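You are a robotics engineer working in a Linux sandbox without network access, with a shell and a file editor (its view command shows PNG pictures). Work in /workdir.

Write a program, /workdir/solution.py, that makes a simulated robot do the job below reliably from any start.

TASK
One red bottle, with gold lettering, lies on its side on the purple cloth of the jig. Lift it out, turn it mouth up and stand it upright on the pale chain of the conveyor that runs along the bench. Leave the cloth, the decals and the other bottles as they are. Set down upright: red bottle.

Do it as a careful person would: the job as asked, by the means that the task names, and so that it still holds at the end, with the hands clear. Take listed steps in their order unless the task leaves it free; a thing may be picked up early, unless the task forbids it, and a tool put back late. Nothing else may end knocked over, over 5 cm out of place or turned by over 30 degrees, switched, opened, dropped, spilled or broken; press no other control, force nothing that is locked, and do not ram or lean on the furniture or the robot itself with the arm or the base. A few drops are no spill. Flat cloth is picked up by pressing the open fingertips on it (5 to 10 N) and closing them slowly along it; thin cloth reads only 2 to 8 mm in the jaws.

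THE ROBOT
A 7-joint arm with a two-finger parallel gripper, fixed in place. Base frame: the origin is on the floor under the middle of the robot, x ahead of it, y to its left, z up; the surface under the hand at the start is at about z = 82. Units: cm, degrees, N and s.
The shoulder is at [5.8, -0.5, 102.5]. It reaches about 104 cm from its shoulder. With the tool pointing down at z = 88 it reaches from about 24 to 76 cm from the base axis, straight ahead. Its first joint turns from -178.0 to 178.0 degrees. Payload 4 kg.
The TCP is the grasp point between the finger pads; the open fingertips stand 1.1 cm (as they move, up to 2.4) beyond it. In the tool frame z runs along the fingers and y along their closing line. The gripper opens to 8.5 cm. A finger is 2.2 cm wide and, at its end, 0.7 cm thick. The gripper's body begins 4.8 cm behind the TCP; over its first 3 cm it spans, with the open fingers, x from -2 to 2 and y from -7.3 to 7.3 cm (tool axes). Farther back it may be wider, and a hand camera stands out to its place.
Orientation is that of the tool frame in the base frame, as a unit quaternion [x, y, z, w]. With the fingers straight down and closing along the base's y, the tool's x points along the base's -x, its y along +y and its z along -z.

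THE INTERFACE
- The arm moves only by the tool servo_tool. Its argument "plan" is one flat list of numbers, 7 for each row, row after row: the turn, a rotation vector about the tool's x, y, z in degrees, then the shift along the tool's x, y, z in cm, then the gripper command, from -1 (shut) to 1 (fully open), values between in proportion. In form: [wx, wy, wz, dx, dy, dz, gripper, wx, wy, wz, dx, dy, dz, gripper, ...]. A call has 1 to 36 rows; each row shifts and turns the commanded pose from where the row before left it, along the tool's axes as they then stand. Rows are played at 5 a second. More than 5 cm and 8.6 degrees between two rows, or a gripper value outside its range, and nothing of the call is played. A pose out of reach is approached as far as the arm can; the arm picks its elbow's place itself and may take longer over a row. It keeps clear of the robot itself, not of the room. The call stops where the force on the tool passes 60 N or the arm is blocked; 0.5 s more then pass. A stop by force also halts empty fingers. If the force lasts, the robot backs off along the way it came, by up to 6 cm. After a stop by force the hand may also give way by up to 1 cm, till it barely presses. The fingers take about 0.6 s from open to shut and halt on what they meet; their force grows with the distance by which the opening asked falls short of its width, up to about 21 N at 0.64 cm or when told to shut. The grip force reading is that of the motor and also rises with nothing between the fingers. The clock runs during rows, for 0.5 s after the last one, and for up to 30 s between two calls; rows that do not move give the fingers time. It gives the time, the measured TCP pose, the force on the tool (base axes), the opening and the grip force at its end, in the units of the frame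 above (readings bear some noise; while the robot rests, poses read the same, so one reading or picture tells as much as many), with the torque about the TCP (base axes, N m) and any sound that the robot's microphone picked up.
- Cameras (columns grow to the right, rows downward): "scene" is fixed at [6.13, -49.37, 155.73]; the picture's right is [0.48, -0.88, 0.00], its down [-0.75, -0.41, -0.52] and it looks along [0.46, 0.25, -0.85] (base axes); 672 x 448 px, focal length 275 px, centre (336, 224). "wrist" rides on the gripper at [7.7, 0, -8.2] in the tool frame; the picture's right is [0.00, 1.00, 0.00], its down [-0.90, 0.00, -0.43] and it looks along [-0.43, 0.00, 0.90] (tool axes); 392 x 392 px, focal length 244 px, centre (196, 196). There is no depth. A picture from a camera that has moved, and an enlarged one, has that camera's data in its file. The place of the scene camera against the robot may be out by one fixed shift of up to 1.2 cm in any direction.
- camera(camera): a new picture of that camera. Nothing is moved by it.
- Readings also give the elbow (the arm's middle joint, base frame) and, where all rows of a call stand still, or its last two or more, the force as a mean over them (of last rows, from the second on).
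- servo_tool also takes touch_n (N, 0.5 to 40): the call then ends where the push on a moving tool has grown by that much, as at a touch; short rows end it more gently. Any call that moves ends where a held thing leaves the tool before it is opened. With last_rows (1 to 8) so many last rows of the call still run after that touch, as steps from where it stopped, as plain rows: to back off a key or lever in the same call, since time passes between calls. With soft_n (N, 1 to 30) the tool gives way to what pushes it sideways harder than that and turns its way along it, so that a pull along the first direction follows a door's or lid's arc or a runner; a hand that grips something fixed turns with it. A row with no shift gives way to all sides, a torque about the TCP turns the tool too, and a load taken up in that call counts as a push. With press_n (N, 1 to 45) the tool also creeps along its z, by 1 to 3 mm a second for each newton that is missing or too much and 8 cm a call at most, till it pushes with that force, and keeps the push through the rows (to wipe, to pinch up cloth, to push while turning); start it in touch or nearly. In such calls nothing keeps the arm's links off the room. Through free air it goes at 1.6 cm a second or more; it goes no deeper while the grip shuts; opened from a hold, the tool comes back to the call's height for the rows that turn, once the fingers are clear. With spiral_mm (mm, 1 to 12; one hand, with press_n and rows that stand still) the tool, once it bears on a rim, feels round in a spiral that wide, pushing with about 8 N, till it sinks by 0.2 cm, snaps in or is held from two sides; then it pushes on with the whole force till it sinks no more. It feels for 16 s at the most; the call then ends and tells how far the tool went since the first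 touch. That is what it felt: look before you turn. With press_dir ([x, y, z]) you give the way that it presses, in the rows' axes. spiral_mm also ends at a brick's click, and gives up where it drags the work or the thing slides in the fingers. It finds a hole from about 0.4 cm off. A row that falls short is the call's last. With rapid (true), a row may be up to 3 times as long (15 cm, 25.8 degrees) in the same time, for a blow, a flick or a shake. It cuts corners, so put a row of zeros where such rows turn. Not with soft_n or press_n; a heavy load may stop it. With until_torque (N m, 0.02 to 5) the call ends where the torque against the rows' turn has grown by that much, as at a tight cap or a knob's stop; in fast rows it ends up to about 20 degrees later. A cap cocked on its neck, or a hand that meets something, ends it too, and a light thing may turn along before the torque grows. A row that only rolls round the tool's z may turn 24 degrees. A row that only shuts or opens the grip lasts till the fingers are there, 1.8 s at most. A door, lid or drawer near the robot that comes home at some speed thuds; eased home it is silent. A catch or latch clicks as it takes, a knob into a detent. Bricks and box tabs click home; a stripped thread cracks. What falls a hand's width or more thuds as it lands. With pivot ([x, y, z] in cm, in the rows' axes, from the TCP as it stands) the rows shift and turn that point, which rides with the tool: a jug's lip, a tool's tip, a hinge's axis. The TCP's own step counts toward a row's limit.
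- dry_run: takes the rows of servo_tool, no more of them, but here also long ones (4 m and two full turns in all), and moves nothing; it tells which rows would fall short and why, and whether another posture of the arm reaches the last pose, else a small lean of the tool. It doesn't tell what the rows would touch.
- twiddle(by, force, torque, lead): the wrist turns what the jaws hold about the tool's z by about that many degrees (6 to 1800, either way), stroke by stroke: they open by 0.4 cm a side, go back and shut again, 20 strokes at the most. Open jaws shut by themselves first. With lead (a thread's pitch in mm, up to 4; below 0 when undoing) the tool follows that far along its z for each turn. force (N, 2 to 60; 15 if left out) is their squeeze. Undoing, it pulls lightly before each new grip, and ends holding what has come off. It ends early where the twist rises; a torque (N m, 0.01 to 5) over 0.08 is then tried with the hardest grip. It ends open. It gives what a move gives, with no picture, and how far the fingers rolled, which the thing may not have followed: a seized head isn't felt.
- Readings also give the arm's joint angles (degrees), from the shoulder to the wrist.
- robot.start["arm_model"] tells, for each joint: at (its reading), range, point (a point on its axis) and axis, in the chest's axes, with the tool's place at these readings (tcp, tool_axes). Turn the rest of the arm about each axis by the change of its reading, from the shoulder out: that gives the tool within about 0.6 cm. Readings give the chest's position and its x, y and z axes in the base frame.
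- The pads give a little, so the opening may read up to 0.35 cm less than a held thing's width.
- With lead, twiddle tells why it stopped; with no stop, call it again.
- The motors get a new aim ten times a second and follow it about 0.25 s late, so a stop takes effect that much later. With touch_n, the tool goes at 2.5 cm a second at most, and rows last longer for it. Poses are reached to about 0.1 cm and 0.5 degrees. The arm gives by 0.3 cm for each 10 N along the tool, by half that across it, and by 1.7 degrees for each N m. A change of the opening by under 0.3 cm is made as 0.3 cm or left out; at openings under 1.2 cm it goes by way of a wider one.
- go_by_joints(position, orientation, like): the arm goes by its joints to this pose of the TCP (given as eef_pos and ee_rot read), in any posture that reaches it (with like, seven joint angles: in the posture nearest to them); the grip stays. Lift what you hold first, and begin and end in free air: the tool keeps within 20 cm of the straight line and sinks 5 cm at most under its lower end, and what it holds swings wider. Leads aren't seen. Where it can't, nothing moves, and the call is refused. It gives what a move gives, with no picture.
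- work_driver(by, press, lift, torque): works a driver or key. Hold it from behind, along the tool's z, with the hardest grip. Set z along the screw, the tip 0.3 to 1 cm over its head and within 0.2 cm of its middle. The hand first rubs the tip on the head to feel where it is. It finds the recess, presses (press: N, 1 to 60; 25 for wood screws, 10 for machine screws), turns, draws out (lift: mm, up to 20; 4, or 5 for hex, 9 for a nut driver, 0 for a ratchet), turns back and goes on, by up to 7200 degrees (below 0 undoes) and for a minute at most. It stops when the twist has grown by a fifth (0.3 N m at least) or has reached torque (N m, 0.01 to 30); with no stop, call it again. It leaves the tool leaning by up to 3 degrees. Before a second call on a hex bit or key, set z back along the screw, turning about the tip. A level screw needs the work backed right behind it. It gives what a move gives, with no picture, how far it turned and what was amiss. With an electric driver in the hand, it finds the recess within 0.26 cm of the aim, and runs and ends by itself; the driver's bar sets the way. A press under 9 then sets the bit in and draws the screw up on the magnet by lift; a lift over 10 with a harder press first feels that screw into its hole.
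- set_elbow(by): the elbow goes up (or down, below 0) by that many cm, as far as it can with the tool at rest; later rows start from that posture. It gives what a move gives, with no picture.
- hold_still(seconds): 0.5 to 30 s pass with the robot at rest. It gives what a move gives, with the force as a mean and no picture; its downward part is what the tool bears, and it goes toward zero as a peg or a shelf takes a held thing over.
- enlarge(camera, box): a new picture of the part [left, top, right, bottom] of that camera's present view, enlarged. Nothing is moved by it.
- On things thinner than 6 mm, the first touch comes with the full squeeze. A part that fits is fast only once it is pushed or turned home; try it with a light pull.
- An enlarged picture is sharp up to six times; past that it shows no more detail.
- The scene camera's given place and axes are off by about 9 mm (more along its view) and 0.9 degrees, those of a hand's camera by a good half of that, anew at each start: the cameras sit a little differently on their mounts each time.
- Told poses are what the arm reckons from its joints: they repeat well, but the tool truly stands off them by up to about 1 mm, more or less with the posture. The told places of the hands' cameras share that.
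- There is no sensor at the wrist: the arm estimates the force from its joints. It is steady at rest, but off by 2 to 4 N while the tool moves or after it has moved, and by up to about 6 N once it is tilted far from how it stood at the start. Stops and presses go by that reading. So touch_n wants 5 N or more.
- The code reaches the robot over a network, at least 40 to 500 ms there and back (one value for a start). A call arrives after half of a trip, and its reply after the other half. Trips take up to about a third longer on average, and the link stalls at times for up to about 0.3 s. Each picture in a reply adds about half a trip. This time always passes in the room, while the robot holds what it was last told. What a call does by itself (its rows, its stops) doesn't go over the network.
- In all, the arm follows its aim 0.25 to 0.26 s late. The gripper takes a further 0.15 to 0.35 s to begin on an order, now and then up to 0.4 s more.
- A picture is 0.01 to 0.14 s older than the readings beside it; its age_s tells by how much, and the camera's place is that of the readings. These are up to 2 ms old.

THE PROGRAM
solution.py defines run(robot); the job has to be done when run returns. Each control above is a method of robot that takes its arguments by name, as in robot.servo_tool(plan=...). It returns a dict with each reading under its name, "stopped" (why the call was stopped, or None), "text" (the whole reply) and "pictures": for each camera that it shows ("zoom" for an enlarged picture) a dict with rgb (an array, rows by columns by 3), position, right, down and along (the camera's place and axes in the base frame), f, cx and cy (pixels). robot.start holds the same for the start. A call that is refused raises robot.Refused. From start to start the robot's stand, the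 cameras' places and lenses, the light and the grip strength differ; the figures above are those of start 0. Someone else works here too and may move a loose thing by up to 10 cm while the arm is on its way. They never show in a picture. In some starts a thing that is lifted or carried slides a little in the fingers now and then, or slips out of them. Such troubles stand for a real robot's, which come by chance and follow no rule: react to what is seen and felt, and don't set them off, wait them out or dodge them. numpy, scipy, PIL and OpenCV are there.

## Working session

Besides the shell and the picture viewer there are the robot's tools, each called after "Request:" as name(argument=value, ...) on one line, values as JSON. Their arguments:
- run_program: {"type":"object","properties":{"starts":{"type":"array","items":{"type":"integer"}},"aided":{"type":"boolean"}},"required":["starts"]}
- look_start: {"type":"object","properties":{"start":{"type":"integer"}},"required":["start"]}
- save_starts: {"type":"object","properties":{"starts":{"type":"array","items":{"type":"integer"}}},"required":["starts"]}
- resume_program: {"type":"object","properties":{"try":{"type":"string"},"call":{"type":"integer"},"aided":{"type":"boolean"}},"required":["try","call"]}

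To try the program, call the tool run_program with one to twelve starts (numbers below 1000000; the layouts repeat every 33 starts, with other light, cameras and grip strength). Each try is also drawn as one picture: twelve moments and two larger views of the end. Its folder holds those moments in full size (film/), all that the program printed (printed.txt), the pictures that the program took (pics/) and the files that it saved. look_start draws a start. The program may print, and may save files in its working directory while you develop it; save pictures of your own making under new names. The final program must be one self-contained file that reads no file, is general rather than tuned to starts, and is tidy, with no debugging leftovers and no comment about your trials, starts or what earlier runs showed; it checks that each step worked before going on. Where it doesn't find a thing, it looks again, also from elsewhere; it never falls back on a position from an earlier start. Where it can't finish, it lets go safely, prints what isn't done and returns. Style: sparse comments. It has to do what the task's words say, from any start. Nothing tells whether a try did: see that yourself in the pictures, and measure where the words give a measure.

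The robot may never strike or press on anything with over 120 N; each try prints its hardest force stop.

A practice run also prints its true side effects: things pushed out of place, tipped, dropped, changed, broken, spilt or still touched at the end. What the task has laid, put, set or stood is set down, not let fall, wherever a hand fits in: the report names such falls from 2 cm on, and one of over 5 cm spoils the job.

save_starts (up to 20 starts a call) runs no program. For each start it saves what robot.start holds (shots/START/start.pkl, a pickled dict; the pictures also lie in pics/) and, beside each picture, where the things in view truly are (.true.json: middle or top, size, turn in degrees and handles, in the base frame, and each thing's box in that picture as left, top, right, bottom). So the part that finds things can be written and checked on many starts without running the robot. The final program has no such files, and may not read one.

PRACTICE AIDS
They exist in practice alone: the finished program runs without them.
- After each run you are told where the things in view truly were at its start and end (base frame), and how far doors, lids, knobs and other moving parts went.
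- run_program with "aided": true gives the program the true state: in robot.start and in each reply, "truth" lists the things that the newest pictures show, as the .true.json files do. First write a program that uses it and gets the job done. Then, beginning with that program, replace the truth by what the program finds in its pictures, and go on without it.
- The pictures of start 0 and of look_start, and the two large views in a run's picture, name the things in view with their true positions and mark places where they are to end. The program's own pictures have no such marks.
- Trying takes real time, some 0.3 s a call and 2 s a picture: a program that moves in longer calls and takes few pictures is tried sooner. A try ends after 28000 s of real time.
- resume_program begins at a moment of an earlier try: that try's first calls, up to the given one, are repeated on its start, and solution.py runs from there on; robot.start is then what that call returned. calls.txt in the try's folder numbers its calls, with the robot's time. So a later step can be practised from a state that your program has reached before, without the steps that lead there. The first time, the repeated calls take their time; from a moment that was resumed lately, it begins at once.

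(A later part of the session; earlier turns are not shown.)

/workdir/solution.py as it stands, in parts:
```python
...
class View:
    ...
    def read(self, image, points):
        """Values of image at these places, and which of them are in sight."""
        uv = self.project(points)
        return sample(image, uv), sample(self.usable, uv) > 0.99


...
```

Request:
run_program(starts=[133,134,135,136,137,138], aided=false)

```text
start 133: the program ran to its end; ended at 108 s after 54 calls; force stops 0; side effects: none; picture: runs/041_start133/film.png
truly, at the start (base frame, cm): red bottle with a gold name middle [25.7, -60.7, 88.5], turned -91.0 degrees; conveyor chain middle [73.5, -26.5, 84.4], turned -90.0 degrees; banded red bottle middle [20.3, -29.9, 92.4], turned 88.0 degrees; banded red bottle middle [27.5, -23.3, 92.4], turned 82.0 degrees; red bottle with a crooked band middle [40.8, -26.9, 92.4], turned -150.0 degrees; laser switch middle [33.5, -56.9, 130.3], turned to 25.0 degrees (shut -25.0, open 25.0); purple cloth middle [19.2, -61.3, 84.3], its own corners [[11.8, -53.6, 81.4], [10.2, -67.9, 82.2], [26.3, -69.9, 82.7], [28.3, -54.2, 83.4]], 85% lying open; square gold decal middle [38.5, -39.3, 82.7], its own corners [[37.7, -37.2, 82.9], [36.4, -40.1, 82.6], [39.4, -41.4, 82.5], [40.7, -38.5, 82.8]], 100% lying open; square gold decal middle [39.1, -37.4, 82.9], its own corners [[38.1, -35.4, 83.3], [37.1, -38.4, 82.7], [40.2, -39.3, 82.6], [41.1, -36.3, 83.1]], 100% lying open; square gold decal middle [42.3, -39.0, 82.7], its own corners [[40.6, -37.5, 82.9], [40.8, -40.7, 82.6], [44.0, -40.5, 82.6], [43.8, -37.3, 82.9]], 100% lying open; gold name decal middle [43.0, -52.9, 82.5], its own corners [[37.9, -51.8, 82.4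], [38.4, -55.3, 82.5], [48.1, -54.0, 82.5], [47.6, -50.4, 82.5]], 100% lying open; clear film sheet middle [46.4, -37.7, 83.0], its own corners [[37.2, -31.0, 84.2], [37.2, -44.7, 82.5], [55.0, -43.6, 82.5], [56.2, -31.4, 84.1]], 100% lying open; clear film sheet middle [47.2, -40.8, 82.8], its own corners [[38.6, -34.0, 83.6], [37.1, -48.3, 82.5], [56.2, -47.8, 82.5], [56.8, -33.3, 83.7]], 100% lying open; steel decal tray middle [47.6, -47.9, 82.9], turned -90.0 degrees; tray liner middle [46.9, -50.6, 82.4], its own corners [[38.0, -41.0, 82.4], [38.0, -59.6, 82.4], [55.5, -60.6, 82.4], [55.9, -41.0, 82.4]], 100% lying open; tray liner middle [46.9, -50.8, 82.4], its own corners [[37.0, -41.0, 82.4], [37.0, -60.0, 82.4], [56.5, -61.0, 82.4], [56.9, -41.0, 82.4]], 100% lying open
truly, at the end (base frame, cm): red bottle with a gold name middle [73.7, -43.0, 95.8], turned -89.0 degrees; conveyor chain middle [73.5, -26.5, 84.4], turned -90.0 degrees; square gold decal middle [55.1, -38.0, 82.8], its own corners [[53.6, -36.3, 83.1], [53.4, -39.4, 82.6], [56.6, -39.6, 82.6], [56.8, -36.5, 83.0]], 100% lying open; square gold decal middle [49.0, -39.8, 82.6], its own corners [[47.8, -37.9, 82.8], [47.1, -41.0, 82.6], [50.2, -41.7, 82.5], [50.9, -38.6, 82.7]], 100% lying open; gold name decal middle [48.4, -45.9, 82.5], its own corners [[52.8, -48.6, 82.5], [53.5, -45.1, 82.5], [43.9, -43.1, 82.5], [43.2, -46.6, 82.5]], 100% lying open; clear film sheet middle [47.2, -40.8, 82.8], its own corners [[38.6, -34.0, 83.6], [37.1, -48.3, 82.5], [56.2, -47.8, 82.5], [56.8, -33.3, 83.7]], 100% lying open; steel decal tray middle [47.6, -47.9, 82.9], turned -90.0 degrees; red bottle with a crooked band middle [40.8, -26.9, 92.4], turned -150.0 degrees; clear film sheet middle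 [46.4, -37.7, 83.0], its own corners [[37.2, -31.0, 84.2], [37.2, -44.7, 82.5], [55.0, -43.6, 82.5], [56.2, -31.4, 84.1]], 100% lying open; tray liner middle [47.5, -50.4, 82.5], its own corners [[38.8, -41.0, 82.5], [38.8, -59.2, 82.5], [56.0, -60.3, 82.4], [56.4, -41.1, 82.4]], 100% lying open; tray liner middle [46.9, -50.6, 82.4], its own corners [[38.0, -41.0, 82.4], [38.0, -59.6, 82.4], [55.5, -60.6, 82.4], [55.9, -41.0, 82.4]], 100% lying open; tray liner middle [46.9, -50.8, 82.4], its own corners [[37.0, -41.0, 82.4], [37.0, -60.0, 82.4], [56.5, -61.0, 82.4], [56.9, -41.0, 82.4]], 100% lying open; gold name decal middle [51.6, -57.1, 82.5], its own corners [[46.4, -56.3, 82.5], [47.1, -59.8, 82.5], [56.7, -58.0, 82.7], [56.0, -54.5, 82.5]], 100% lying open; square gold decal middle [42.3, -39.0, 82.7], its own corners [[40.6, -37.5, 82.9], [40.8, -40.7, 82.6], [44.0, -40.5, 82.6], [43.8, -37.3, 82.9]], 100% lying open; banded red bottle middle [55.5, -17.0, 92.4], turned -110.0 degrees; gold name decal middle [43.0, -52.9, 82.5], its own corners [[37.9, -51.8, 82.4], [38.4, -55.3, 82.5], [48.1, -54.0, 82.5], [47.6, -50.4, 82.5]], 100% lying open
truly, parts that move: laser switch turns from -25 (shut) to 25 (open) degrees: 25 at the start, 25 to 25 on the way, 25 at the end; emergency stop slides from 0 (shut) to 9 (open) mm: 0 at the start, 0 to 0 on the way, 0 at the end
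Done: the red bottle stands upright on the chain.

start 134: the program ran to its end; ended at 110 s after 52 calls; force stops 0; side effects: none; picture: runs/041_start134/film.png
truly, at the start (base frame, cm): red bottle with a gold name middle [25.7, -55.7, 88.5], turned -91.0 degrees; conveyor chain middle [73.5, -21.5, 84.4], turned -90.0 degrees; banded red bottle middle [45.0, -10.5, 92.4], turned -80.0 degrees; emergency stop middle [61.1, 6.2, 90.9], slid to 0.0 (shut 0.0, open 0.9); banded red bottle middle [55.5, -12.0, 92.4], turned -110.0 degrees; banded red bottle middle [27.5, -18.3, 92.4], turned 82.0 degrees; gold name decal middle [47.6, 2.8, 82.0], its own corners [[42.6, 4.3, 82.0], [42.8, 0.7, 82.0], [52.6, 1.2, 82.0], [52.4, 4.8, 82.0]], 100% lying open; gold band decal middle [43.3, 14.5, 82.0], its own corners [[41.7, 21.9, 82.0], [42.3, 7.0, 82.0], [44.9, 7.0, 82.0], [44.3, 22.0, 82.0]], 100% lying open; film with spare decals middle [47.8, 11.5, 82.0], its own corners [[41.1, 23.5, 82.0], [41.0, -0.5, 82.0], [54.5, -0.5, 82.0], [54.6, 23.5, 82.0]], 100% lying open; red bottle with a crooked band middle [40.8, -21.9, 92.4], turned -150.0 degrees; red stop key middle [61.1, 11.6, 89.3], slid to -0.0 (shut 0.0, open 0.6); gold band decal middle [47.6, 14.5, 82.0], its own corners [[46.3, 22.0, 82.0], [46.3, 7.0, 82.0], [48.9, 7.0, 82.0], [48.9, 22.0, 82.0]], 100% lying open; green start key middle [61.1, 15.4, 89.3], slid to -0.0 (shut 0.0, open 0.6); flaked band decal middle [51.9, 14.5, 82.0], its own corners [[50.9, 22.0, 82.0], [50.3, 7.0, 82.0], [52.9, 6.9, 82.0], [53.5, 21.9, 82.0]], 100% lying open; speed dial middle [61.1, 19.7, 89.0], turned to 90.0 degrees (shut 0.0, open 180.0); conveyor main switch middle [61.1, 24.3,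 89.0], turned to 90.0 degrees (shut 0.0, open 90.0)
truly, at the end (base frame, cm): red bottle with a gold name middle [74.4, -37.5, 95.8], turned -98.0 degrees; conveyor chain middle [73.5, -21.5, 84.4], turned -90.0 degrees; square gold decal middle [55.1, -33.0, 82.8], its own corners [[53.6, -31.3, 83.1], [53.4, -34.4, 82.6], [56.6, -34.6, 82.6], [56.8, -31.5, 83.0]], 100% lying open; square gold decal middle [49.0, -34.8, 82.6], its own corners [[47.8, -32.9, 82.8], [47.1, -36.0, 82.6], [50.2, -36.7, 82.5], [50.9, -33.6, 82.7]], 100% lying open; gold name decal middle [48.4, -40.9, 82.5], its own corners [[52.8, -43.6, 82.5], [53.5, -40.1, 82.5], [43.9, -38.1, 82.5], [43.2, -41.6, 82.5]], 100% lying open; clear film sheet middle [47.2, -35.8, 82.8], its own corners [[38.6, -29.0, 83.6], [37.1, -43.3, 82.5], [56.2, -42.8, 82.5], [56.8, -28.3, 83.7]], 100% lying open; red bottle with a crooked band middle [40.8, -21.9, 92.4], turned -150.0 degrees; steel decal tray middle [47.6, -42.9, 82.9], turned -90.0 degrees; clear film sheet middle [46.4, -32.7, 83.0], its own corners [[37.2, -26.0, 84.2], [37.2, -39.7, 82.5], [55.0, -38.6, 82.5], [56.2, -26.4, 84.1]], 100% lying open; tray liner middle [47.5, -45.4, 82.5], its own corners [[38.8, -36.0, 82.5], [38.8, -54.2, 82.5], [56.0, -55.3, 82.4], [56.4, -36.1, 82.4]], 100% lying open; tray liner middle [46.9, -45.6, 82.4], its own corners [[38.0, -36.0, 82.4], [38.0, -54.6, 82.4], [55.5, -55.6, 82.4], [55.9, -36.0, 82.4]], 100% lying open; tray liner middle [46.9, -45.8, 82.4], its own corners [[37.0, -36.0, 82.4], [37.0, -55.0, 82.4], [56.5, -56.0, 82.4], [56.9, -36.0, 82.4]], 100% lying open; square gold decal middle [42.3, -34.0, 82.7], its own corners [[40.6, -32.5, 82.9], [40.8, -35.7, 82.6], [44.0, -35.5, 82.6],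 [43.8, -32.3, 82.9]], 100% lying open; gold name decal middle [51.6, -52.1, 82.5], its own corners [[46.4, -51.3, 82.5], [47.1, -54.8, 82.5], [56.7, -53.0, 82.7], [56.1, -49.5, 82.5]], 100% lying open; banded red bottle middle [55.5, -12.0, 92.4], turned -110.0 degrees; gold name decal middle [43.0, -47.9, 82.5], its own corners [[37.9, -46.8, 82.4], [38.4, -50.3, 82.5], [48.1, -49.0, 82.5], [47.6, -45.4, 82.5]], 100% lying open
truly, parts that move: emergency stop slides from 0 (shut) to 9 (open) mm: 0 at the start, 0 to 0 on the way, 0 at the end; red stop key slides from 0 (shut) to 6 (open) mm: -0 at the start, -0 to -0 on the way, -0 at the end; green start key slides from 0 (shut) to 6 (open) mm: -0 at the start, -0 to -0 on the way, -0 at the end; speed dial turns from 0 (shut) to 180 (open) degrees: 90 at the start, 90 to 90 on the way, 90 at the end; conveyor main switch turns from 0 (shut) to 90 (open) degrees: 90 at the start, 90 to 90 on the way, 90 at the end; laser switch turns from -25 (shut) to 25 (open) degrees: 25 at the start, 25 to 25 on the way, 25 at the end
Done: the red bottle stands upright on the chain.

start 135: the program ran to its end; ended at 113 s after 52 calls; force stops 0; side effects: none; picture: runs/041_start135/film.png
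truly, at the start (base frame, cm): red bottle with a gold name middle [30.7, -50.7, 88.5], turned -91.0 degrees; conveyor chain middle [78.5, -16.5, 84.4], turned -90.0 degrees; banded red bottle middle [25.3, -19.9, 92.4], turned 88.0 degrees; purple cloth middle [24.2, -51.3, 84.3], its own corners [[16.8, -43.6, 81.4], [15.2, -57.9, 82.2], [31.3, -59.9, 82.7], [33.3, -44.2, 83.4]], 85% lying open; banded red bottle middle [32.5, -13.3, 92.4], turned 82.0 degrees; square gold decal middle [43.6, -29.3, 82.7], its own corners [[42.7, -27.2, 82.9], [41.4, -30.1, 82.6], [44.4, -31.4, 82.5], [45.7, -28.5, 82.8]], 100% lying open
truly, at the end (base frame, cm): red bottle with a gold name middle [79.2, -33.7, 95.8], turned -98.0 degrees; conveyor chain middle [78.5, -16.5, 84.4], turned -90.0 degrees; laser plug middle [50.6, -47.1, 128.5], turned 90.0 degrees; clear film sheet middle [52.2, -30.8, 82.8], its own corners [[43.6, -23.9, 83.6], [42.1, -38.2, 82.5], [61.2, -37.8, 82.5], [61.8, -23.3, 83.7]], 100% lying open; steel decal tray middle [52.6, -37.9, 82.9], turned -90.0 degrees; clear film sheet middle [51.4, -27.7, 83.0], its own corners [[42.2, -21.0, 84.2], [42.2, -34.7, 82.5], [60.1, -33.6, 82.5], [61.2, -21.4, 84.1]], 100% lying open; red bottle with a crooked band middle [45.8, -16.9, 92.4], turned -150.0 degrees; tray liner middle [52.5, -40.4, 82.5], its own corners [[43.9, -31.0, 82.5], [43.8, -49.2, 82.5], [61.0, -50.3, 82.4], [61.4, -31.1, 82.4]], 100% lying open; tray liner middle [51.9, -40.6, 82.4], its own corners [[43.1, -31.0, 82.4], [43.1, -49.6, 82.4], [60.5, -50.6, 82.4], [60.9, -31.0, 82.4]], 100% lying open; tray liner middle [51.9, -40.8, 82.4], its own corners [[42.1, -31.0, 82.4], [42.1, -50.0, 82.4], [61.5, -51.0, 82.4], [61.9, -31.0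, 82.4]], 100% lying open; banded red bottle middle [60.5, -7.0, 92.4], turned -110.0 degrees; gold name decal middle [48.0, -42.9, 82.5], its own corners [[42.9, -41.8, 82.4], [43.4, -45.3, 82.5], [53.1, -44.0, 82.5], [52.6, -40.4, 82.5]], 100% lying open; laser cord middle [52.4, -44.9, 139.8]; square gold decal middle [43.6, -29.3, 82.7], its own corners [[42.7, -27.2, 82.9], [41.4, -30.1, 82.6], [44.4, -31.4, 82.5], [45.7, -28.5, 82.8]], 100% lying open; gold name decal middle [52.4, -50.9, 82.6], its own corners [[57.2, -53.0, 82.8], [57.4, -49.4, 82.6], [47.6, -48.8, 82.5], [47.4, -52.4, 82.7]], 100% lying open; banded red bottle middle [50.0, -5.5, 92.4], turned -80.0 degrees
truly, parts that move: emergency stop slides from 0 (shut) to 9 (open) mm: 0 at the start, 0 to 0 on the way, 0 at the end
Done: the red bottle stands upright on the chain.

start 136: the program ran to its end; ended at 108 s after 52 calls; force stops 0; side effects: none; picture: runs/041_start136/film.png
truly, at the start (base frame, cm): red bottle with a gold name middle [25.7, -60.7, 88.5], turned -91.0 degrees; conveyor chain middle [73.5, -26.5, 84.4], turned -90.0 degrees; banded red bottle middle [27.5, -23.3, 92.4], turned 82.0 degrees; banded red bottle middle [20.3, -29.9, 92.4], turned 88.0 degrees; red bottle with a crooked band middle [40.8, -26.9, 92.4], turned -150.0 degrees; banded red bottle middle [45.0, -15.5, 92.4], turned -80.0 degrees; laser switch middle [33.5, -56.9, 130.3], turned to 25.0 degrees (shut -25.0, open 25.0); square gold decal middle [39.1, -37.4, 82.9], its own corners [[38.1, -35.4, 83.3], [37.1, -38.4, 82.7], [40.2, -39.3, 82.6], [41.1, -36.3, 83.1]], 100% lying open; square gold decal middle [38.5, -39.3, 82.7], its own corners [[37.7, -37.2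, 82.9], [36.4, -40.1, 82.6], [39.4, -41.4, 82.5], [40.7, -38.5, 82.8]], 100% lying open; banded red bottle middle [55.5, -17.0, 92.4], turned -110.0 degrees; square gold decal middle [42.3, -39.0, 82.7], its own corners [[40.6, -37.5, 82.9], [40.8, -40.7, 82.6], [44.0, -40.5, 82.6], [43.8, -37.3, 82.9]], 100% lying open; clear film sheet middle [46.4, -37.7, 83.0], its own corners [[37.2, -31.0, 84.2], [37.2, -44.7, 82.5], [55.0, -43.6, 82.5], [56.2, -31.4, 84.1]], 100% lying open; clear film sheet middle [47.2, -40.8, 82.8], its own corners [[38.6, -34.0, 83.6], [37.1, -48.3, 82.5], [56.2, -47.8, 82.5], [56.8, -33.3, 83.7]], 100% lying open; square gold decal middle [49.0, -39.8, 82.6], its own corners [[47.8, -37.9, 82.8], [47.1, -41.0, 82.6], [50.2, -41.7, 82.5], [50.9, -38.6, 82.7]], 100% lying open; gold name decal middle [48.4, -45.9, 82.5], its own corners [[52.8, -48.6, 82.5], [53.5, -45.1, 82.5], [43.9, -43.1, 82.5], [43.2, -46.6, 82.5]], 100% lying open; laser cord middle [47.4, -54.9, 139.8]
truly, at the end (base frame, cm): red bottle with a gold name middle [74.4, -43.3, 95.8], turned -82.0 degrees; conveyor chain middle [73.5, -26.5, 84.4], turned -90.0 degrees; gold name decal middle [48.4, -45.9, 82.5], its own corners [[52.8, -48.6, 82.5], [53.5, -45.1, 82.5], [43.9, -43.1, 82.5], [43.2, -46.6, 82.5]], 100% lying open; clear film sheet middle [47.2, -40.8, 82.8], its own corners [[38.6, -34.0, 83.6], [37.1, -48.3, 82.5], [56.2, -47.8, 82.5], [56.8, -33.3, 83.7]], 100% lying open; steel decal tray middle [47.6, -47.9, 82.9], turned -90.0 degrees; clear film sheet middle [46.4, -37.7, 83.0], its own corners [[37.2, -31.0, 84.2], [37.2, -44.7, 82.5], [55.0, -43.6, 82.5], [56.2, -31.4, 84.1]], 100% lying open; red bottle with a crooked band middle [40.8,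 -26.9, 92.4], turned -150.0 degrees; tray liner middle [47.5, -50.4, 82.5], its own corners [[38.8, -41.0, 82.5], [38.8, -59.2, 82.5], [56.0, -60.3, 82.4], [56.4, -41.1, 82.4]], 100% lying open; tray liner middle [46.9, -50.6, 82.4], its own corners [[38.0, -41.0, 82.4], [38.0, -59.6, 82.4], [55.5, -60.6, 82.4], [55.9, -41.0, 82.4]], 100% lying open; tray liner middle [46.9, -50.8, 82.4], its own corners [[37.0, -41.0, 82.4], [37.0, -60.0, 82.4], [56.5, -61.0, 82.4], [56.9, -41.0, 82.4]], 100% lying open; gold name decal middle [51.6, -57.1, 82.5], its own corners [[46.4, -56.3, 82.5], [47.1, -59.8, 82.5], [56.7, -58.0, 82.7], [56.0, -54.5, 82.5]], 100% lying open; banded red bottle middle [55.5, -17.0, 92.4], turned -110.0 degrees; gold name decal middle [43.0, -52.9, 82.5], its own corners [[37.9, -51.8, 82.4], [38.4, -55.3, 82.5], [48.1, -54.0, 82.5], [47.6, -50.4, 82.5]], 100% lying open; laser cord middle [47.4, -54.9, 139.8]; square gold decal middle [38.5, -39.3, 82.7], its own corners [[37.7, -37.2, 82.9], [36.4, -40.1, 82.6], [39.4, -41.4, 82.5], [40.7, -38.5, 82.8]], 100% lying open; laser switch middle [33.5, -56.9, 130.3], turned to 25.0 degrees (shut -25.0, open 25.0)
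truly, parts that move: laser switch turns from -25 (shut) to 25 (open) degrees: 25 at the start, 25 to 25 on the way, 25 at the end; emergency stop slides from 0 (shut) to 9 (open) mm: 0 at the start, 0 to 0 on the way, 0 at the end
Done: the red bottle stands upright on the chain.

start 137: the program ran to its end; ended at 197 s after 110 calls; force stops 0; side effects: none; picture: runs/041_start137/film.png
truly, at the start (base frame, cm): red bottle with a gold name middle [25.7, -55.7, 88.5], turned -91.0 degrees; conveyor chain middle [73.5, -21.5, 84.4], turned -90.0 degrees; red bottle with a crooked band middle [40.8, -21.9, 92.4], turned -150.0 degrees; banded red bottle middle [45.0, -10.5, 92.4], turned -80.0 degrees; banded red bottle middle [55.5, -12.0, 92.4], turned -110.0 degrees; banded red bottle middle [27.5, -18.3, 92.4], turned 82.0 degrees; banded red bottle middle [20.3, -24.9, 92.4], turned 88.0 degrees; square gold decal middle [39.1, -32.4, 82.9], its own corners [[38.1, -30.4, 83.3], [37.1, -33.4, 82.7], [40.2, -34.3, 82.6], [41.1, -31.3, 83.1]], 100% lying open; clear film sheet middle [46.4, -32.7, 83.0], its own corners [[37.2, -26.0, 84.2], [37.2, -39.7, 82.5], [55.0, -38.6, 82.5], [56.2, -26.4, 84.1]], 100% lying open; square gold decal middle [42.3, -34.0, 82.7], its own corners [[40.6, -32.5, 82.9], [40.8, -35.7, 82.6], [44.0, -35.5, 82.6], [43.8, -32.3, 82.9]], 100% lying open; square gold decal middle [38.5, -34.3, 82.7], its own corners [[37.7, -32.2, 82.9], [36.4, -35.1, 82.6], [39.4, -36.4, 82.5], [40.7, -33.5, 82.8]], 100% lying open; square gold decal middle [49.0, -34.8, 82.6], its own corners [[47.8, -32.9, 82.8], [47.1, -36.0, 82.6], [50.2, -36.7, 82.5], [50.9, -33.6, 82.7]], 100% lying open; clear film sheet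 middle [47.2, -35.8, 82.8], its own corners [[38.6, -29.0, 83.6], [37.1, -43.3, 82.5], [56.2, -42.8, 82.5], [56.8, -28.3, 83.7]], 100% lying open; square gold decal middle [55.1, -33.0, 82.8], its own corners [[53.6, -31.3, 83.1], [53.4, -34.4, 82.6], [56.6, -34.6, 82.6], [56.8, -31.5, 83.0]], 100% lying open; gold name decal middle [47.6, 2.8, 82.0], its own corners [[42.6, 4.3, 82.0], [42.8, 0.7, 82.0], [52.6, 1.2, 82.0], [52.4, 4.8, 82.0]], 100% lying open; gold name decal middle [48.4, -40.9, 82.5], its own corners [[52.8, -43.6, 82.5], [53.5, -40.1, 82.5], [43.9, -38.1, 82.5], [43.2, -41.6, 82.5]], 100% lying open
truly, at the end (base frame, cm): red bottle with a gold name middle [73.2, -37.1, 95.8], turned -98.0 degrees; conveyor chain middle [73.5, -21.5, 84.4], turned -90.0 degrees; square gold decal middle [55.1, -33.0, 82.8], its own corners [[53.6, -31.3, 83.1], [53.4, -34.4, 82.6], [56.6, -34.6, 82.6], [56.8, -31.5, 83.0]], 100% lying open; square gold decal middle [49.0, -34.8, 82.6], its own corners [[47.8, -32.9, 82.8], [47.1, -36.0, 82.6], [50.2, -36.7, 82.5], [50.9, -33.6, 82.7]], 100% lying open; gold name decal middle [48.4, -40.9, 82.5], its own corners [[52.8, -43.6, 82.5], [53.5, -40.1, 82.5], [43.9, -38.1, 82.5], [43.2, -41.6, 82.5]], 100% lying open; clear film sheet middle [47.2, -35.8, 82.8], its own corners [[38.6, -29.0, 83.6], [37.1, -43.3, 82.5], [56.2, -42.8, 82.5], [56.8, -28.3, 83.7]], 100% lying open; red bottle with a crooked band middle [40.8, -21.9, 92.4], turned -150.0 degrees; clear film sheet middle [46.4, -32.7, 83.0], its own corners [[37.2, -26.0, 84.2], [37.2, -39.7, 82.5], [55.0, -38.6, 82.5], [56.2, -26.4, 84.1]], 100% lying open; steel decal tray middle [47.6, -42.9, 82.9], turned -90.0 degrees; tray liner middle [47.5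, -45.4, 82.5], its own corners [[38.8, -36.0, 82.5], [38.8, -54.2, 82.5], [56.0, -55.3, 82.4], [56.4, -36.1, 82.4]], 100% lying open; tray liner middle [46.9, -45.6, 82.4], its own corners [[38.0, -36.0, 82.4], [38.0, -54.6, 82.4], [55.5, -55.6, 82.4], [55.9, -36.0, 82.4]], 100% lying open; tray liner middle [46.9, -45.8, 82.4], its own corners [[37.0, -36.0, 82.4], [37.0, -55.0, 82.4], [56.5, -56.0, 82.4], [56.9, -36.0, 82.4]], 100% lying open; square gold decal middle [42.3, -34.0, 82.7], its own corners [[40.6, -32.5, 82.9], [40.8, -35.7, 82.6], [44.0, -35.5, 82.6], [43.8, -32.3, 82.9]], 100% lying open; banded red bottle middle [55.5, -12.0, 92.4], turned -110.0 degrees; gold name decal middle [43.0, -47.9, 82.5], its own corners [[37.9, -46.8, 82.4], [38.4, -50.3, 82.5], [48.1, -49.0, 82.5], [47.6, -45.4, 82.5]], 100% lying open; square gold decal middle [39.1, -32.4, 82.9], its own corners [[38.1, -30.4, 83.3], [37.1, -33.4, 82.7], [40.2, -34.3, 82.6], [41.1, -31.3, 83.1]], 100% lying open
truly, parts that move: emergency stop slides from 0 (shut) to 9 (open) mm: 0 at the start, 0 to 0 on the way, 0 at the end; laser switch turns from -25 (shut) to 25 (open) degrees: 25 at the start, 25 to 25 on the way, 25 at the end
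Starting over: the bottle has slid too far in the fingers.
Starting over: the bottle slipped out of the fingers.
Done: the red bottle stands upright on the chain.

start 138: the program ran to its end; ended at 98 s after 56 calls; force stops 0; side effects: none; picture: runs/041_start138/film.png
truly, at the start (base frame, cm): red bottle with a gold name middle [30.7, -50.7, 88.5], turned -91.0 degrees; conveyor chain middle [78.5, -16.5, 84.4], turned -90.0 degrees; banded red bottle middle [25.3, -19.9, 92.4], turned 88.0 degrees; banded red bottle middle [32.5, -13.3, 92.4], turned 82.0 degrees; square gold decal middle [43.5, -29.3, 82.7], its own corners [[42.7, -27.2, 82.9], [41.4, -30.1, 82.6], [44.4, -31.4, 82.5], [45.7, -28.5, 82.8]], 100% lying open; purple cloth middle [24.2, -51.3, 84.3], its own corners [[16.8, -43.6, 81.4], [15.2, -57.9, 82.2], [31.3, -59.9, 82.7], [33.3, -44.2, 83.4]], 85% lying open; red bottle with a crooked band middle [45.8, -16.9, 92.4], turned -150.0 degrees; square gold decal middle [44.1, -27.4, 82.9], its own corners [[43.1, -25.4, 83.3], [42.1, -28.4, 82.7], [45.2, -29.3, 82.6], [46.1, -26.3, 83.1]], 100% lying open; square gold decal middle [47.3, -29.0, 82.7], its own corners [[45.6, -27.5, 82.9], [45.8, -30.7, 82.6], [49.0, -30.5, 82.6], [48.8, -27.3, 82.9]], 100% lying open; gold name decal middle [48.0, -42.9, 82.5], its own corners [[42.9, -41.8, 82.4], [43.4, -45.3, 82.5], [53.1, -44.0, 82.5], [52.6, -40.4, 82.5]], 100% lying open; clear film sheet middle [51.4, -27.7, 83.0], its own corners [[42.2, -21.0, 84.2], [42.2, -34.7, 82.5], [60.0, -33.6, 82.5], [61.2, -21.4, 84.1]], 100% lying open; clear film sheet middle [52.2, -30.8, 82.8], its own corners [[43.6, -24.0, 83.6], [42.1, -38.3, 82.5], [61.2, -37.8, 82.5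], [61.8, -23.3, 83.7]], 100% lying open; tray liner middle [51.9, -40.6, 82.4], its own corners [[43.0, -31.0, 82.4], [43.0, -49.6, 82.4], [60.5, -50.6, 82.4], [60.9, -31.0, 82.4]], 100% lying open; tray liner middle [51.9, -40.8, 82.4], its own corners [[42.0, -31.0, 82.4], [42.0, -50.0, 82.4], [61.5, -51.0, 82.4], [61.9, -31.0, 82.4]], 100% lying open; steel decal tray middle [52.6, -37.9, 82.9], turned -90.0 degrees; tray liner middle [52.5, -40.4, 82.5], its own corners [[43.9, -31.0, 82.5], [43.8, -49.2, 82.5], [61.0, -50.3, 82.4], [61.4, -31.1, 82.4]], 100% lying open
truly, at the end (base frame, cm): red bottle with a gold name middle [78.7, -33.5, 95.8], turned -92.0 degrees; conveyor chain middle [78.5, -16.5, 84.4], turned -90.0 degrees; laser plug middle [50.6, -47.1, 128.5], turned 90.0 degrees; clear film sheet middle [52.2, -30.8, 82.8], its own corners [[43.6, -24.0, 83.6], [42.1, -38.3, 82.5], [61.2, -37.8, 82.5], [61.8, -23.3, 83.7]], 100% lying open; steel decal tray middle [52.6, -37.9, 82.9], turned -90.0 degrees; clear film sheet middle [51.4, -27.7, 83.0], its own corners [[42.2, -21.0, 84.2], [42.2, -34.7, 82.5], [60.0, -33.6, 82.5], [61.2, -21.4, 84.1]], 100% lying open; red bottle with a crooked band middle [45.8, -16.9, 92.4], turned -150.0 degrees; tray liner middle [52.5, -40.4, 82.5], its own corners [[43.9, -31.0, 82.5], [43.8, -49.2, 82.5], [61.0, -50.3, 82.4], [61.4, -31.1, 82.4]], 100% lying open; tray liner middle [51.9, -40.8, 82.4], its own corners [[42.0, -31.0, 82.4], [42.0, -50.0, 82.4], [61.5, -51.0, 82.4], [61.9, -31.0, 82.4]], 100% lying open; gold name decal middle [56.6, -47.1, 82.5], its own corners [[51.4, -46.3, 82.5], [52.1, -49.8, 82.5], [61.7, -48.0, 82.7], [61.1, -44.5, 82.5]], 100% lying open; gold name decal middle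 [48.0, -42.9, 82.5], its own corners [[42.9, -41.8, 82.4], [43.4, -45.3, 82.5], [53.1, -44.0, 82.5], [52.6, -40.4, 82.5]], 100% lying open; banded red bottle middle [60.5, -7.0, 92.4], turned -110.0 degrees; laser cord middle [52.4, -44.9, 139.8]; gold name decal middle [55.5, -50.9, 82.5], its own corners [[50.2, -50.5, 82.5], [51.3, -53.9, 82.9], [60.6, -51.3, 82.4], [59.7, -47.8, 82.6]], 100% lying open; gold name decal middle [52.4, -50.9, 82.6], its own corners [[57.2, -53.0, 82.8], [57.4, -49.4, 82.6], [47.6, -48.8, 82.5], [47.4, -52.4, 82.7]], 100% lying open; banded red bottle middle [50.0, -5.5, 92.4], turned -80.0 degrees
truly, parts that move: laser switch turns from -25 (shut) to 25 (open) degrees: 25 at the start, 25 to 25 on the way, 25 at the end; emergency stop slides from 0 (shut) to 9 (open) mm: 0 at the start, 0 to 0 on the way, 0 at the end
Done: the red bottle stands upright on the chain.
```

View /workdir/runs/041_start137/film.png

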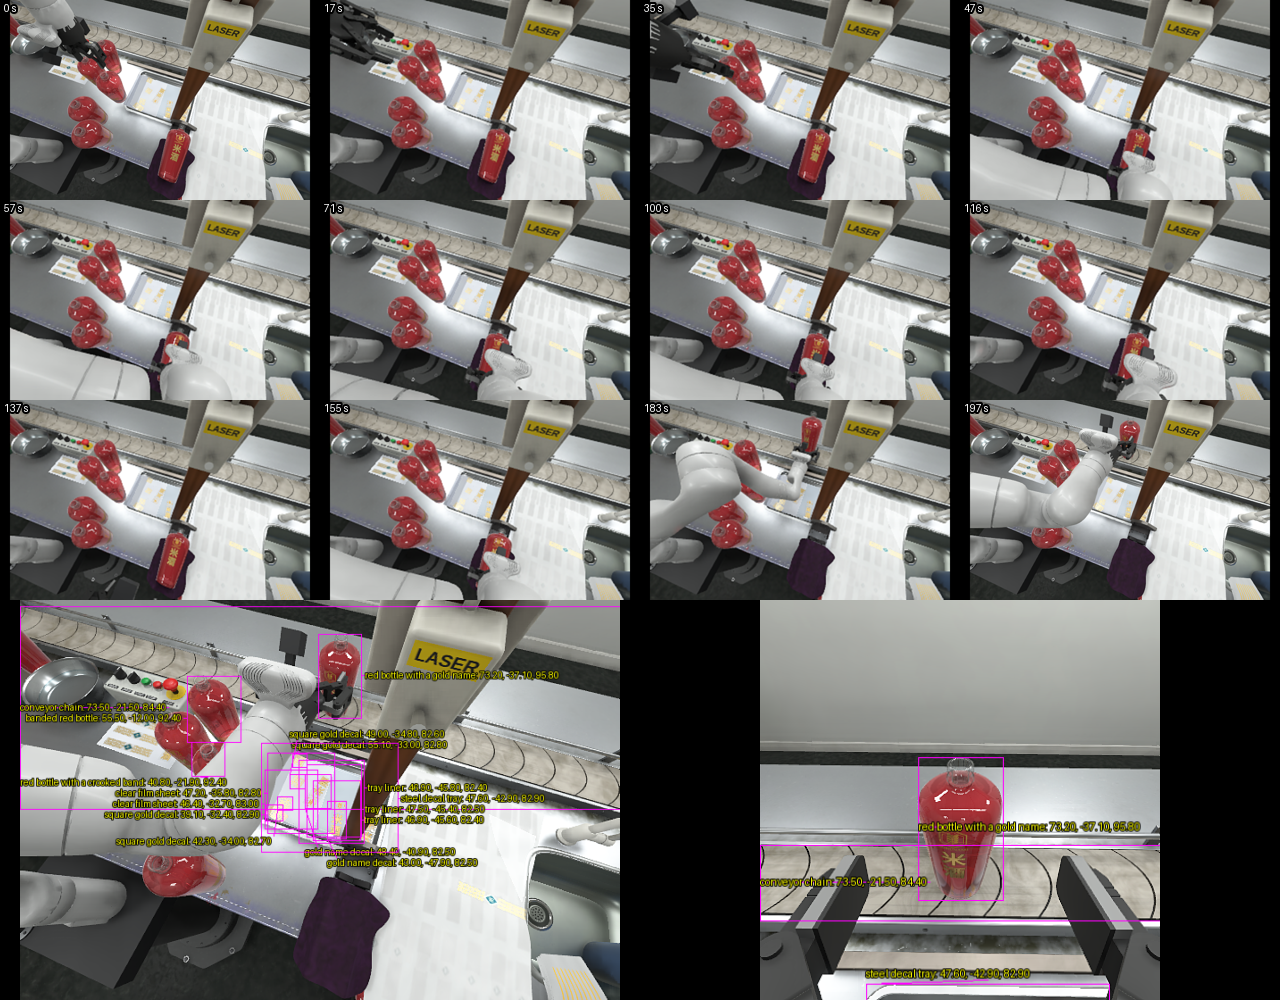

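```bash
cd /workdir && cat runs/041_start137/printed.txt | cut -c1-300 | tail -20; echo; cut -c1-170 runs/041_start137/calls.txt; ls runs/041_start137/film runs/041_start137/pics | head -120
```

```text
Starting over: the bottle has slid too far in the fingers.
Starting over: the bottle slipped out of the fingers.
Done: the red bottle stands upright on the chain.

1 1.4 s servo_tool
2 9.7 s go_by_joints
3 10.5 s servo_tool
4 13.7 s go_by_joints
5 14.4 s servo_tool
6 14.5 s camera
7 17.1 s go_by_joints
8 17.9 s servo_tool
9 17.9 s camera
10 24.3 s go_by_joints
11 25.1 s servo_tool
12 25.1 s camera
13 28.7 s go_by_joints
14 29.5 s servo_tool
15 29.6 s camera
16 35.0 s go_by_joints
17 35.7 s servo_tool
18 38.6 s go_by_joints
19 39.4 s servo_tool
20 40.4 s servo_tool
21 40.5 s camera
22 42.0 s servo_tool
23 42.0 s camera
24 43.2 s servo_tool
25 47.2 s servo_tool
26 49.2 s servo_tool
27 52.2 s servo_tool
28 52.3 s camera
29 54.7 s servo_tool
30 56.9 s servo_tool
31 56.9 s camera
32 57.5 s camera
33 60.1 s servo_tool
34 60.1 s camera
35 62.1 s servo_tool
36 63.4 s servo_tool
37 64.8 s servo_tool
38 66.1 s servo_tool
39 68.1 s servo_tool
40 70.7 s servo_tool
41 72.2 s servo_tool
42 74.7 s servo_tool
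43 80.3 s go_by_joints
44 81.0 s servo_tool
45 83.7 s go_by_joints
46 84.4 s servo_tool
47 84.5 s camera
48 92.0 s go_by_joints
49 92.8 s servo_tool
50 93.8 s servo_tool
51 93.9 s camera
52 95.6 s servo_tool
53 95.6 s camera
54 96.5 s servo_tool
55 100.5 s servo_tool
56 102.2 s servo_tool
57 105.1 s servo_tool
58 105.2 s camera
59 107.5 s servo_tool
60 110.3 s servo_tool
61 112.9 s servo_tool
62 115.6 s servo_tool
63 117.1 s servo_tool
64 119.7 s servo_tool
65 125.2 s go_by_joints
66 126.0 s servo_tool
67 128.6 s go_by_joints
68 129.4 s servo_tool
69 129.4 s camera
70 136.9 s go_by_joints
71 137.7 s servo_tool
72 138.7 s servo_tool
73 138.7 s camera
74 140.4 s servo_tool
75 140.4 s camera
76 141.3 s servo_tool
77 145.3 s servo_tool
78 147.0 s servo_tool
79 150.2 s servo_tool
80 150.3 s camera
81 152.7 s servo_tool
82 154.9 s servo_tool
83 154.9 s camera
84 161.1 s servo_tool
85 161.2 s camera
86 163.2 s servo_tool
87 163.3 s camera
88 165.7 s servo_tool
89 165.7 s camera
90 171.0 s servo_tool
91 171.1 s camera
92 173.3 s set_elbow
93 176.4 s servo_tool
94 176.4 s camera
95 178.6 s servo_tool
96 181.3 s servo_tool
97 181.3 s camera
98 182.9 s servo_tool
99 183.0 s camera
100 184.6 s servo_tool
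101 184.7 s camera
102 186.2 s servo_tool
103 186.3 s camera
104 188.0 s servo_tool
105 188.0 s camera
106 190.4 s servo_tool
107 194.1 s servo_tool
108 194.2 s camera
109 196.4 s servo_tool
110 196.4 s camera
runs/041_start137/film:
00_0s.png
01_17s.png
02_35s.png
03_47s.png
04_57s.png
05_71s.png
06_100s.png
07_116s.png
08_137s.png
09_155s.png
10_183s.png
11_197s.png

runs/041_start137/pics:
000_scene.json
000_scene.png
000_wrist.json
000_wrist.png
007_wrist.json
007_wrist.png
011_wrist.json
011_wrist.png
015_wrist.json
015_wrist.png
019_wrist.json
019_wrist.png
027_wrist.json
027_wrist.png
029_wrist.json
029_wrist.png
036_wrist.json
036_wrist.png
039_wrist.json
039_wrist.png
040_wrist.json
040_wrist.png
043_wrist.json
043_wrist.png
059_wrist.json
059_wrist.png
064_wrist.json
064_wrist.png
066_wrist.json
066_wrist.png
072_wrist.json
072_wrist.png
086_wrist.json
086_wrist.png
091_wrist.json
091_wrist.png
093_wrist.json
093_wrist.png
099_wrist.json
099_wrist.png
103_wrist.json
103_wrist.png
105_wrist.json
105_wrist.png
108_wrist.json
108_wrist.png
110_wrist.json
110_wrist.png
112_wrist.json
112_wrist.png
116_wrist.json
116_wrist.png
119_wrist.json
119_wrist.png
122_wrist.json
122_wrist.png
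124_wrist.json
124_wrist.png
126_wrist.json
126_wrist.png
128_wrist.json
128_wrist.png
132_wrist.json
132_wrist.png
134_wrist.json
134_wrist.png
```

```bash
cd /workdir && python3 - <<'E'
from PIL import Image, ImageDraw
import glob
ds=sorted(glob.glob('runs/040_start*'))+sorted(glob.glob('runs/041_start*'))
W,H=480,200
sheet=Image.new('RGB',(W*3,H*4))
for i,d in enumerate(ds):
    f=sorted(glob.glob(d+'/film/*.png'))[-1]
    a=Image.open(f).convert('RGB').resize((285,190))
    w=Image.open(sorted(glob.glob(d+'/pics/*_wrist.png'))[-1]).convert('RGB').resize((190,190))
    x,y=(i%3)*W,(i//3)*H
    sheet.paste(a,(x,y)); sheet.paste(w,(x+286,y))
    ImageDraw.Draw(sheet).text((x+290,y+3),d[-3:],fill=(0,0,255))
    print(d, open(d+'/printed.txt').read().strip().split('\n'))
sheet.save('final_ends_sheet.png')
E
md5sum solution.py; grep -nE "open\(|pickle|truth|imwrite|\.save\(" solution.py
```

```text
runs/040_start127 ['Done: the red bottle stands upright on the chain.']
runs/040_start128 ['Done: the red bottle stands upright on the chain.']
runs/040_start129 ['Done: the red bottle stands upright on the chain.']
runs/040_start130 ['Done: the red bottle stands upright on the chain.']
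runs/040_start131 ['Done: the red bottle stands upright on the chain.']
runs/040_start132 ['Starting over: the bottle slipped out of the fingers.', 'Done: the red bottle stands upright on the chain.']
runs/041_start133 ['Done: the red bottle stands upright on the chain.']
runs/041_start134 ['Done: the red bottle stands upright on the chain.']
runs/041_start135 ['Done: the red bottle stands upright on the chain.']
runs/041_start136 ['Done: the red bottle stands upright on the chain.']
runs/041_start137 ['Starting over: the bottle has slid too far in the fingers.', 'Starting over: the bottle slipped out of the fingers.', 'Done: the red bottle stands upright on the chain.']
runs/041_start138 ['Done: the red bottle stands upright on the chain.']
f9c67ef12c1b8259ae9c245b1c0072ed  solution.py
```

View /workdir/final_ends_sheet.png

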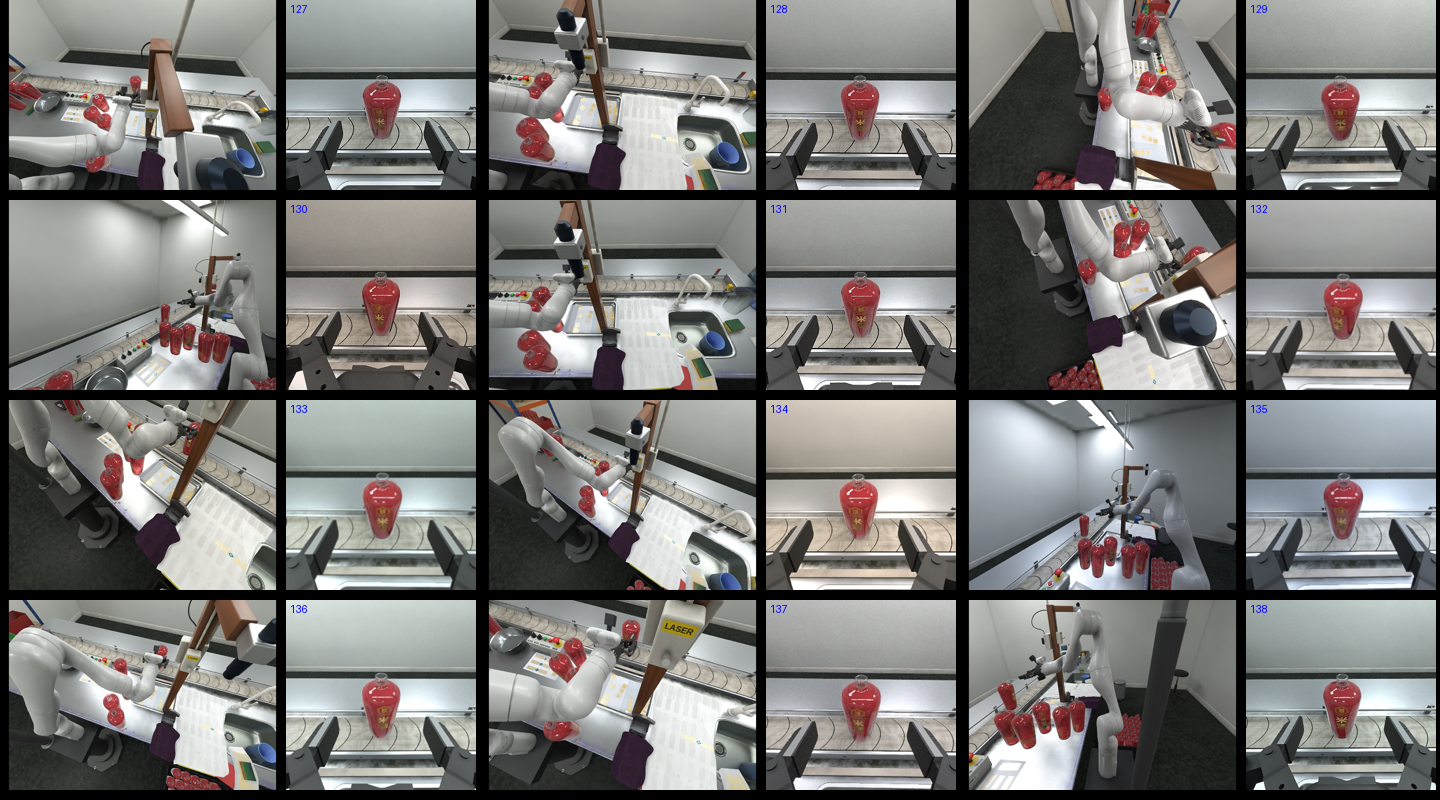

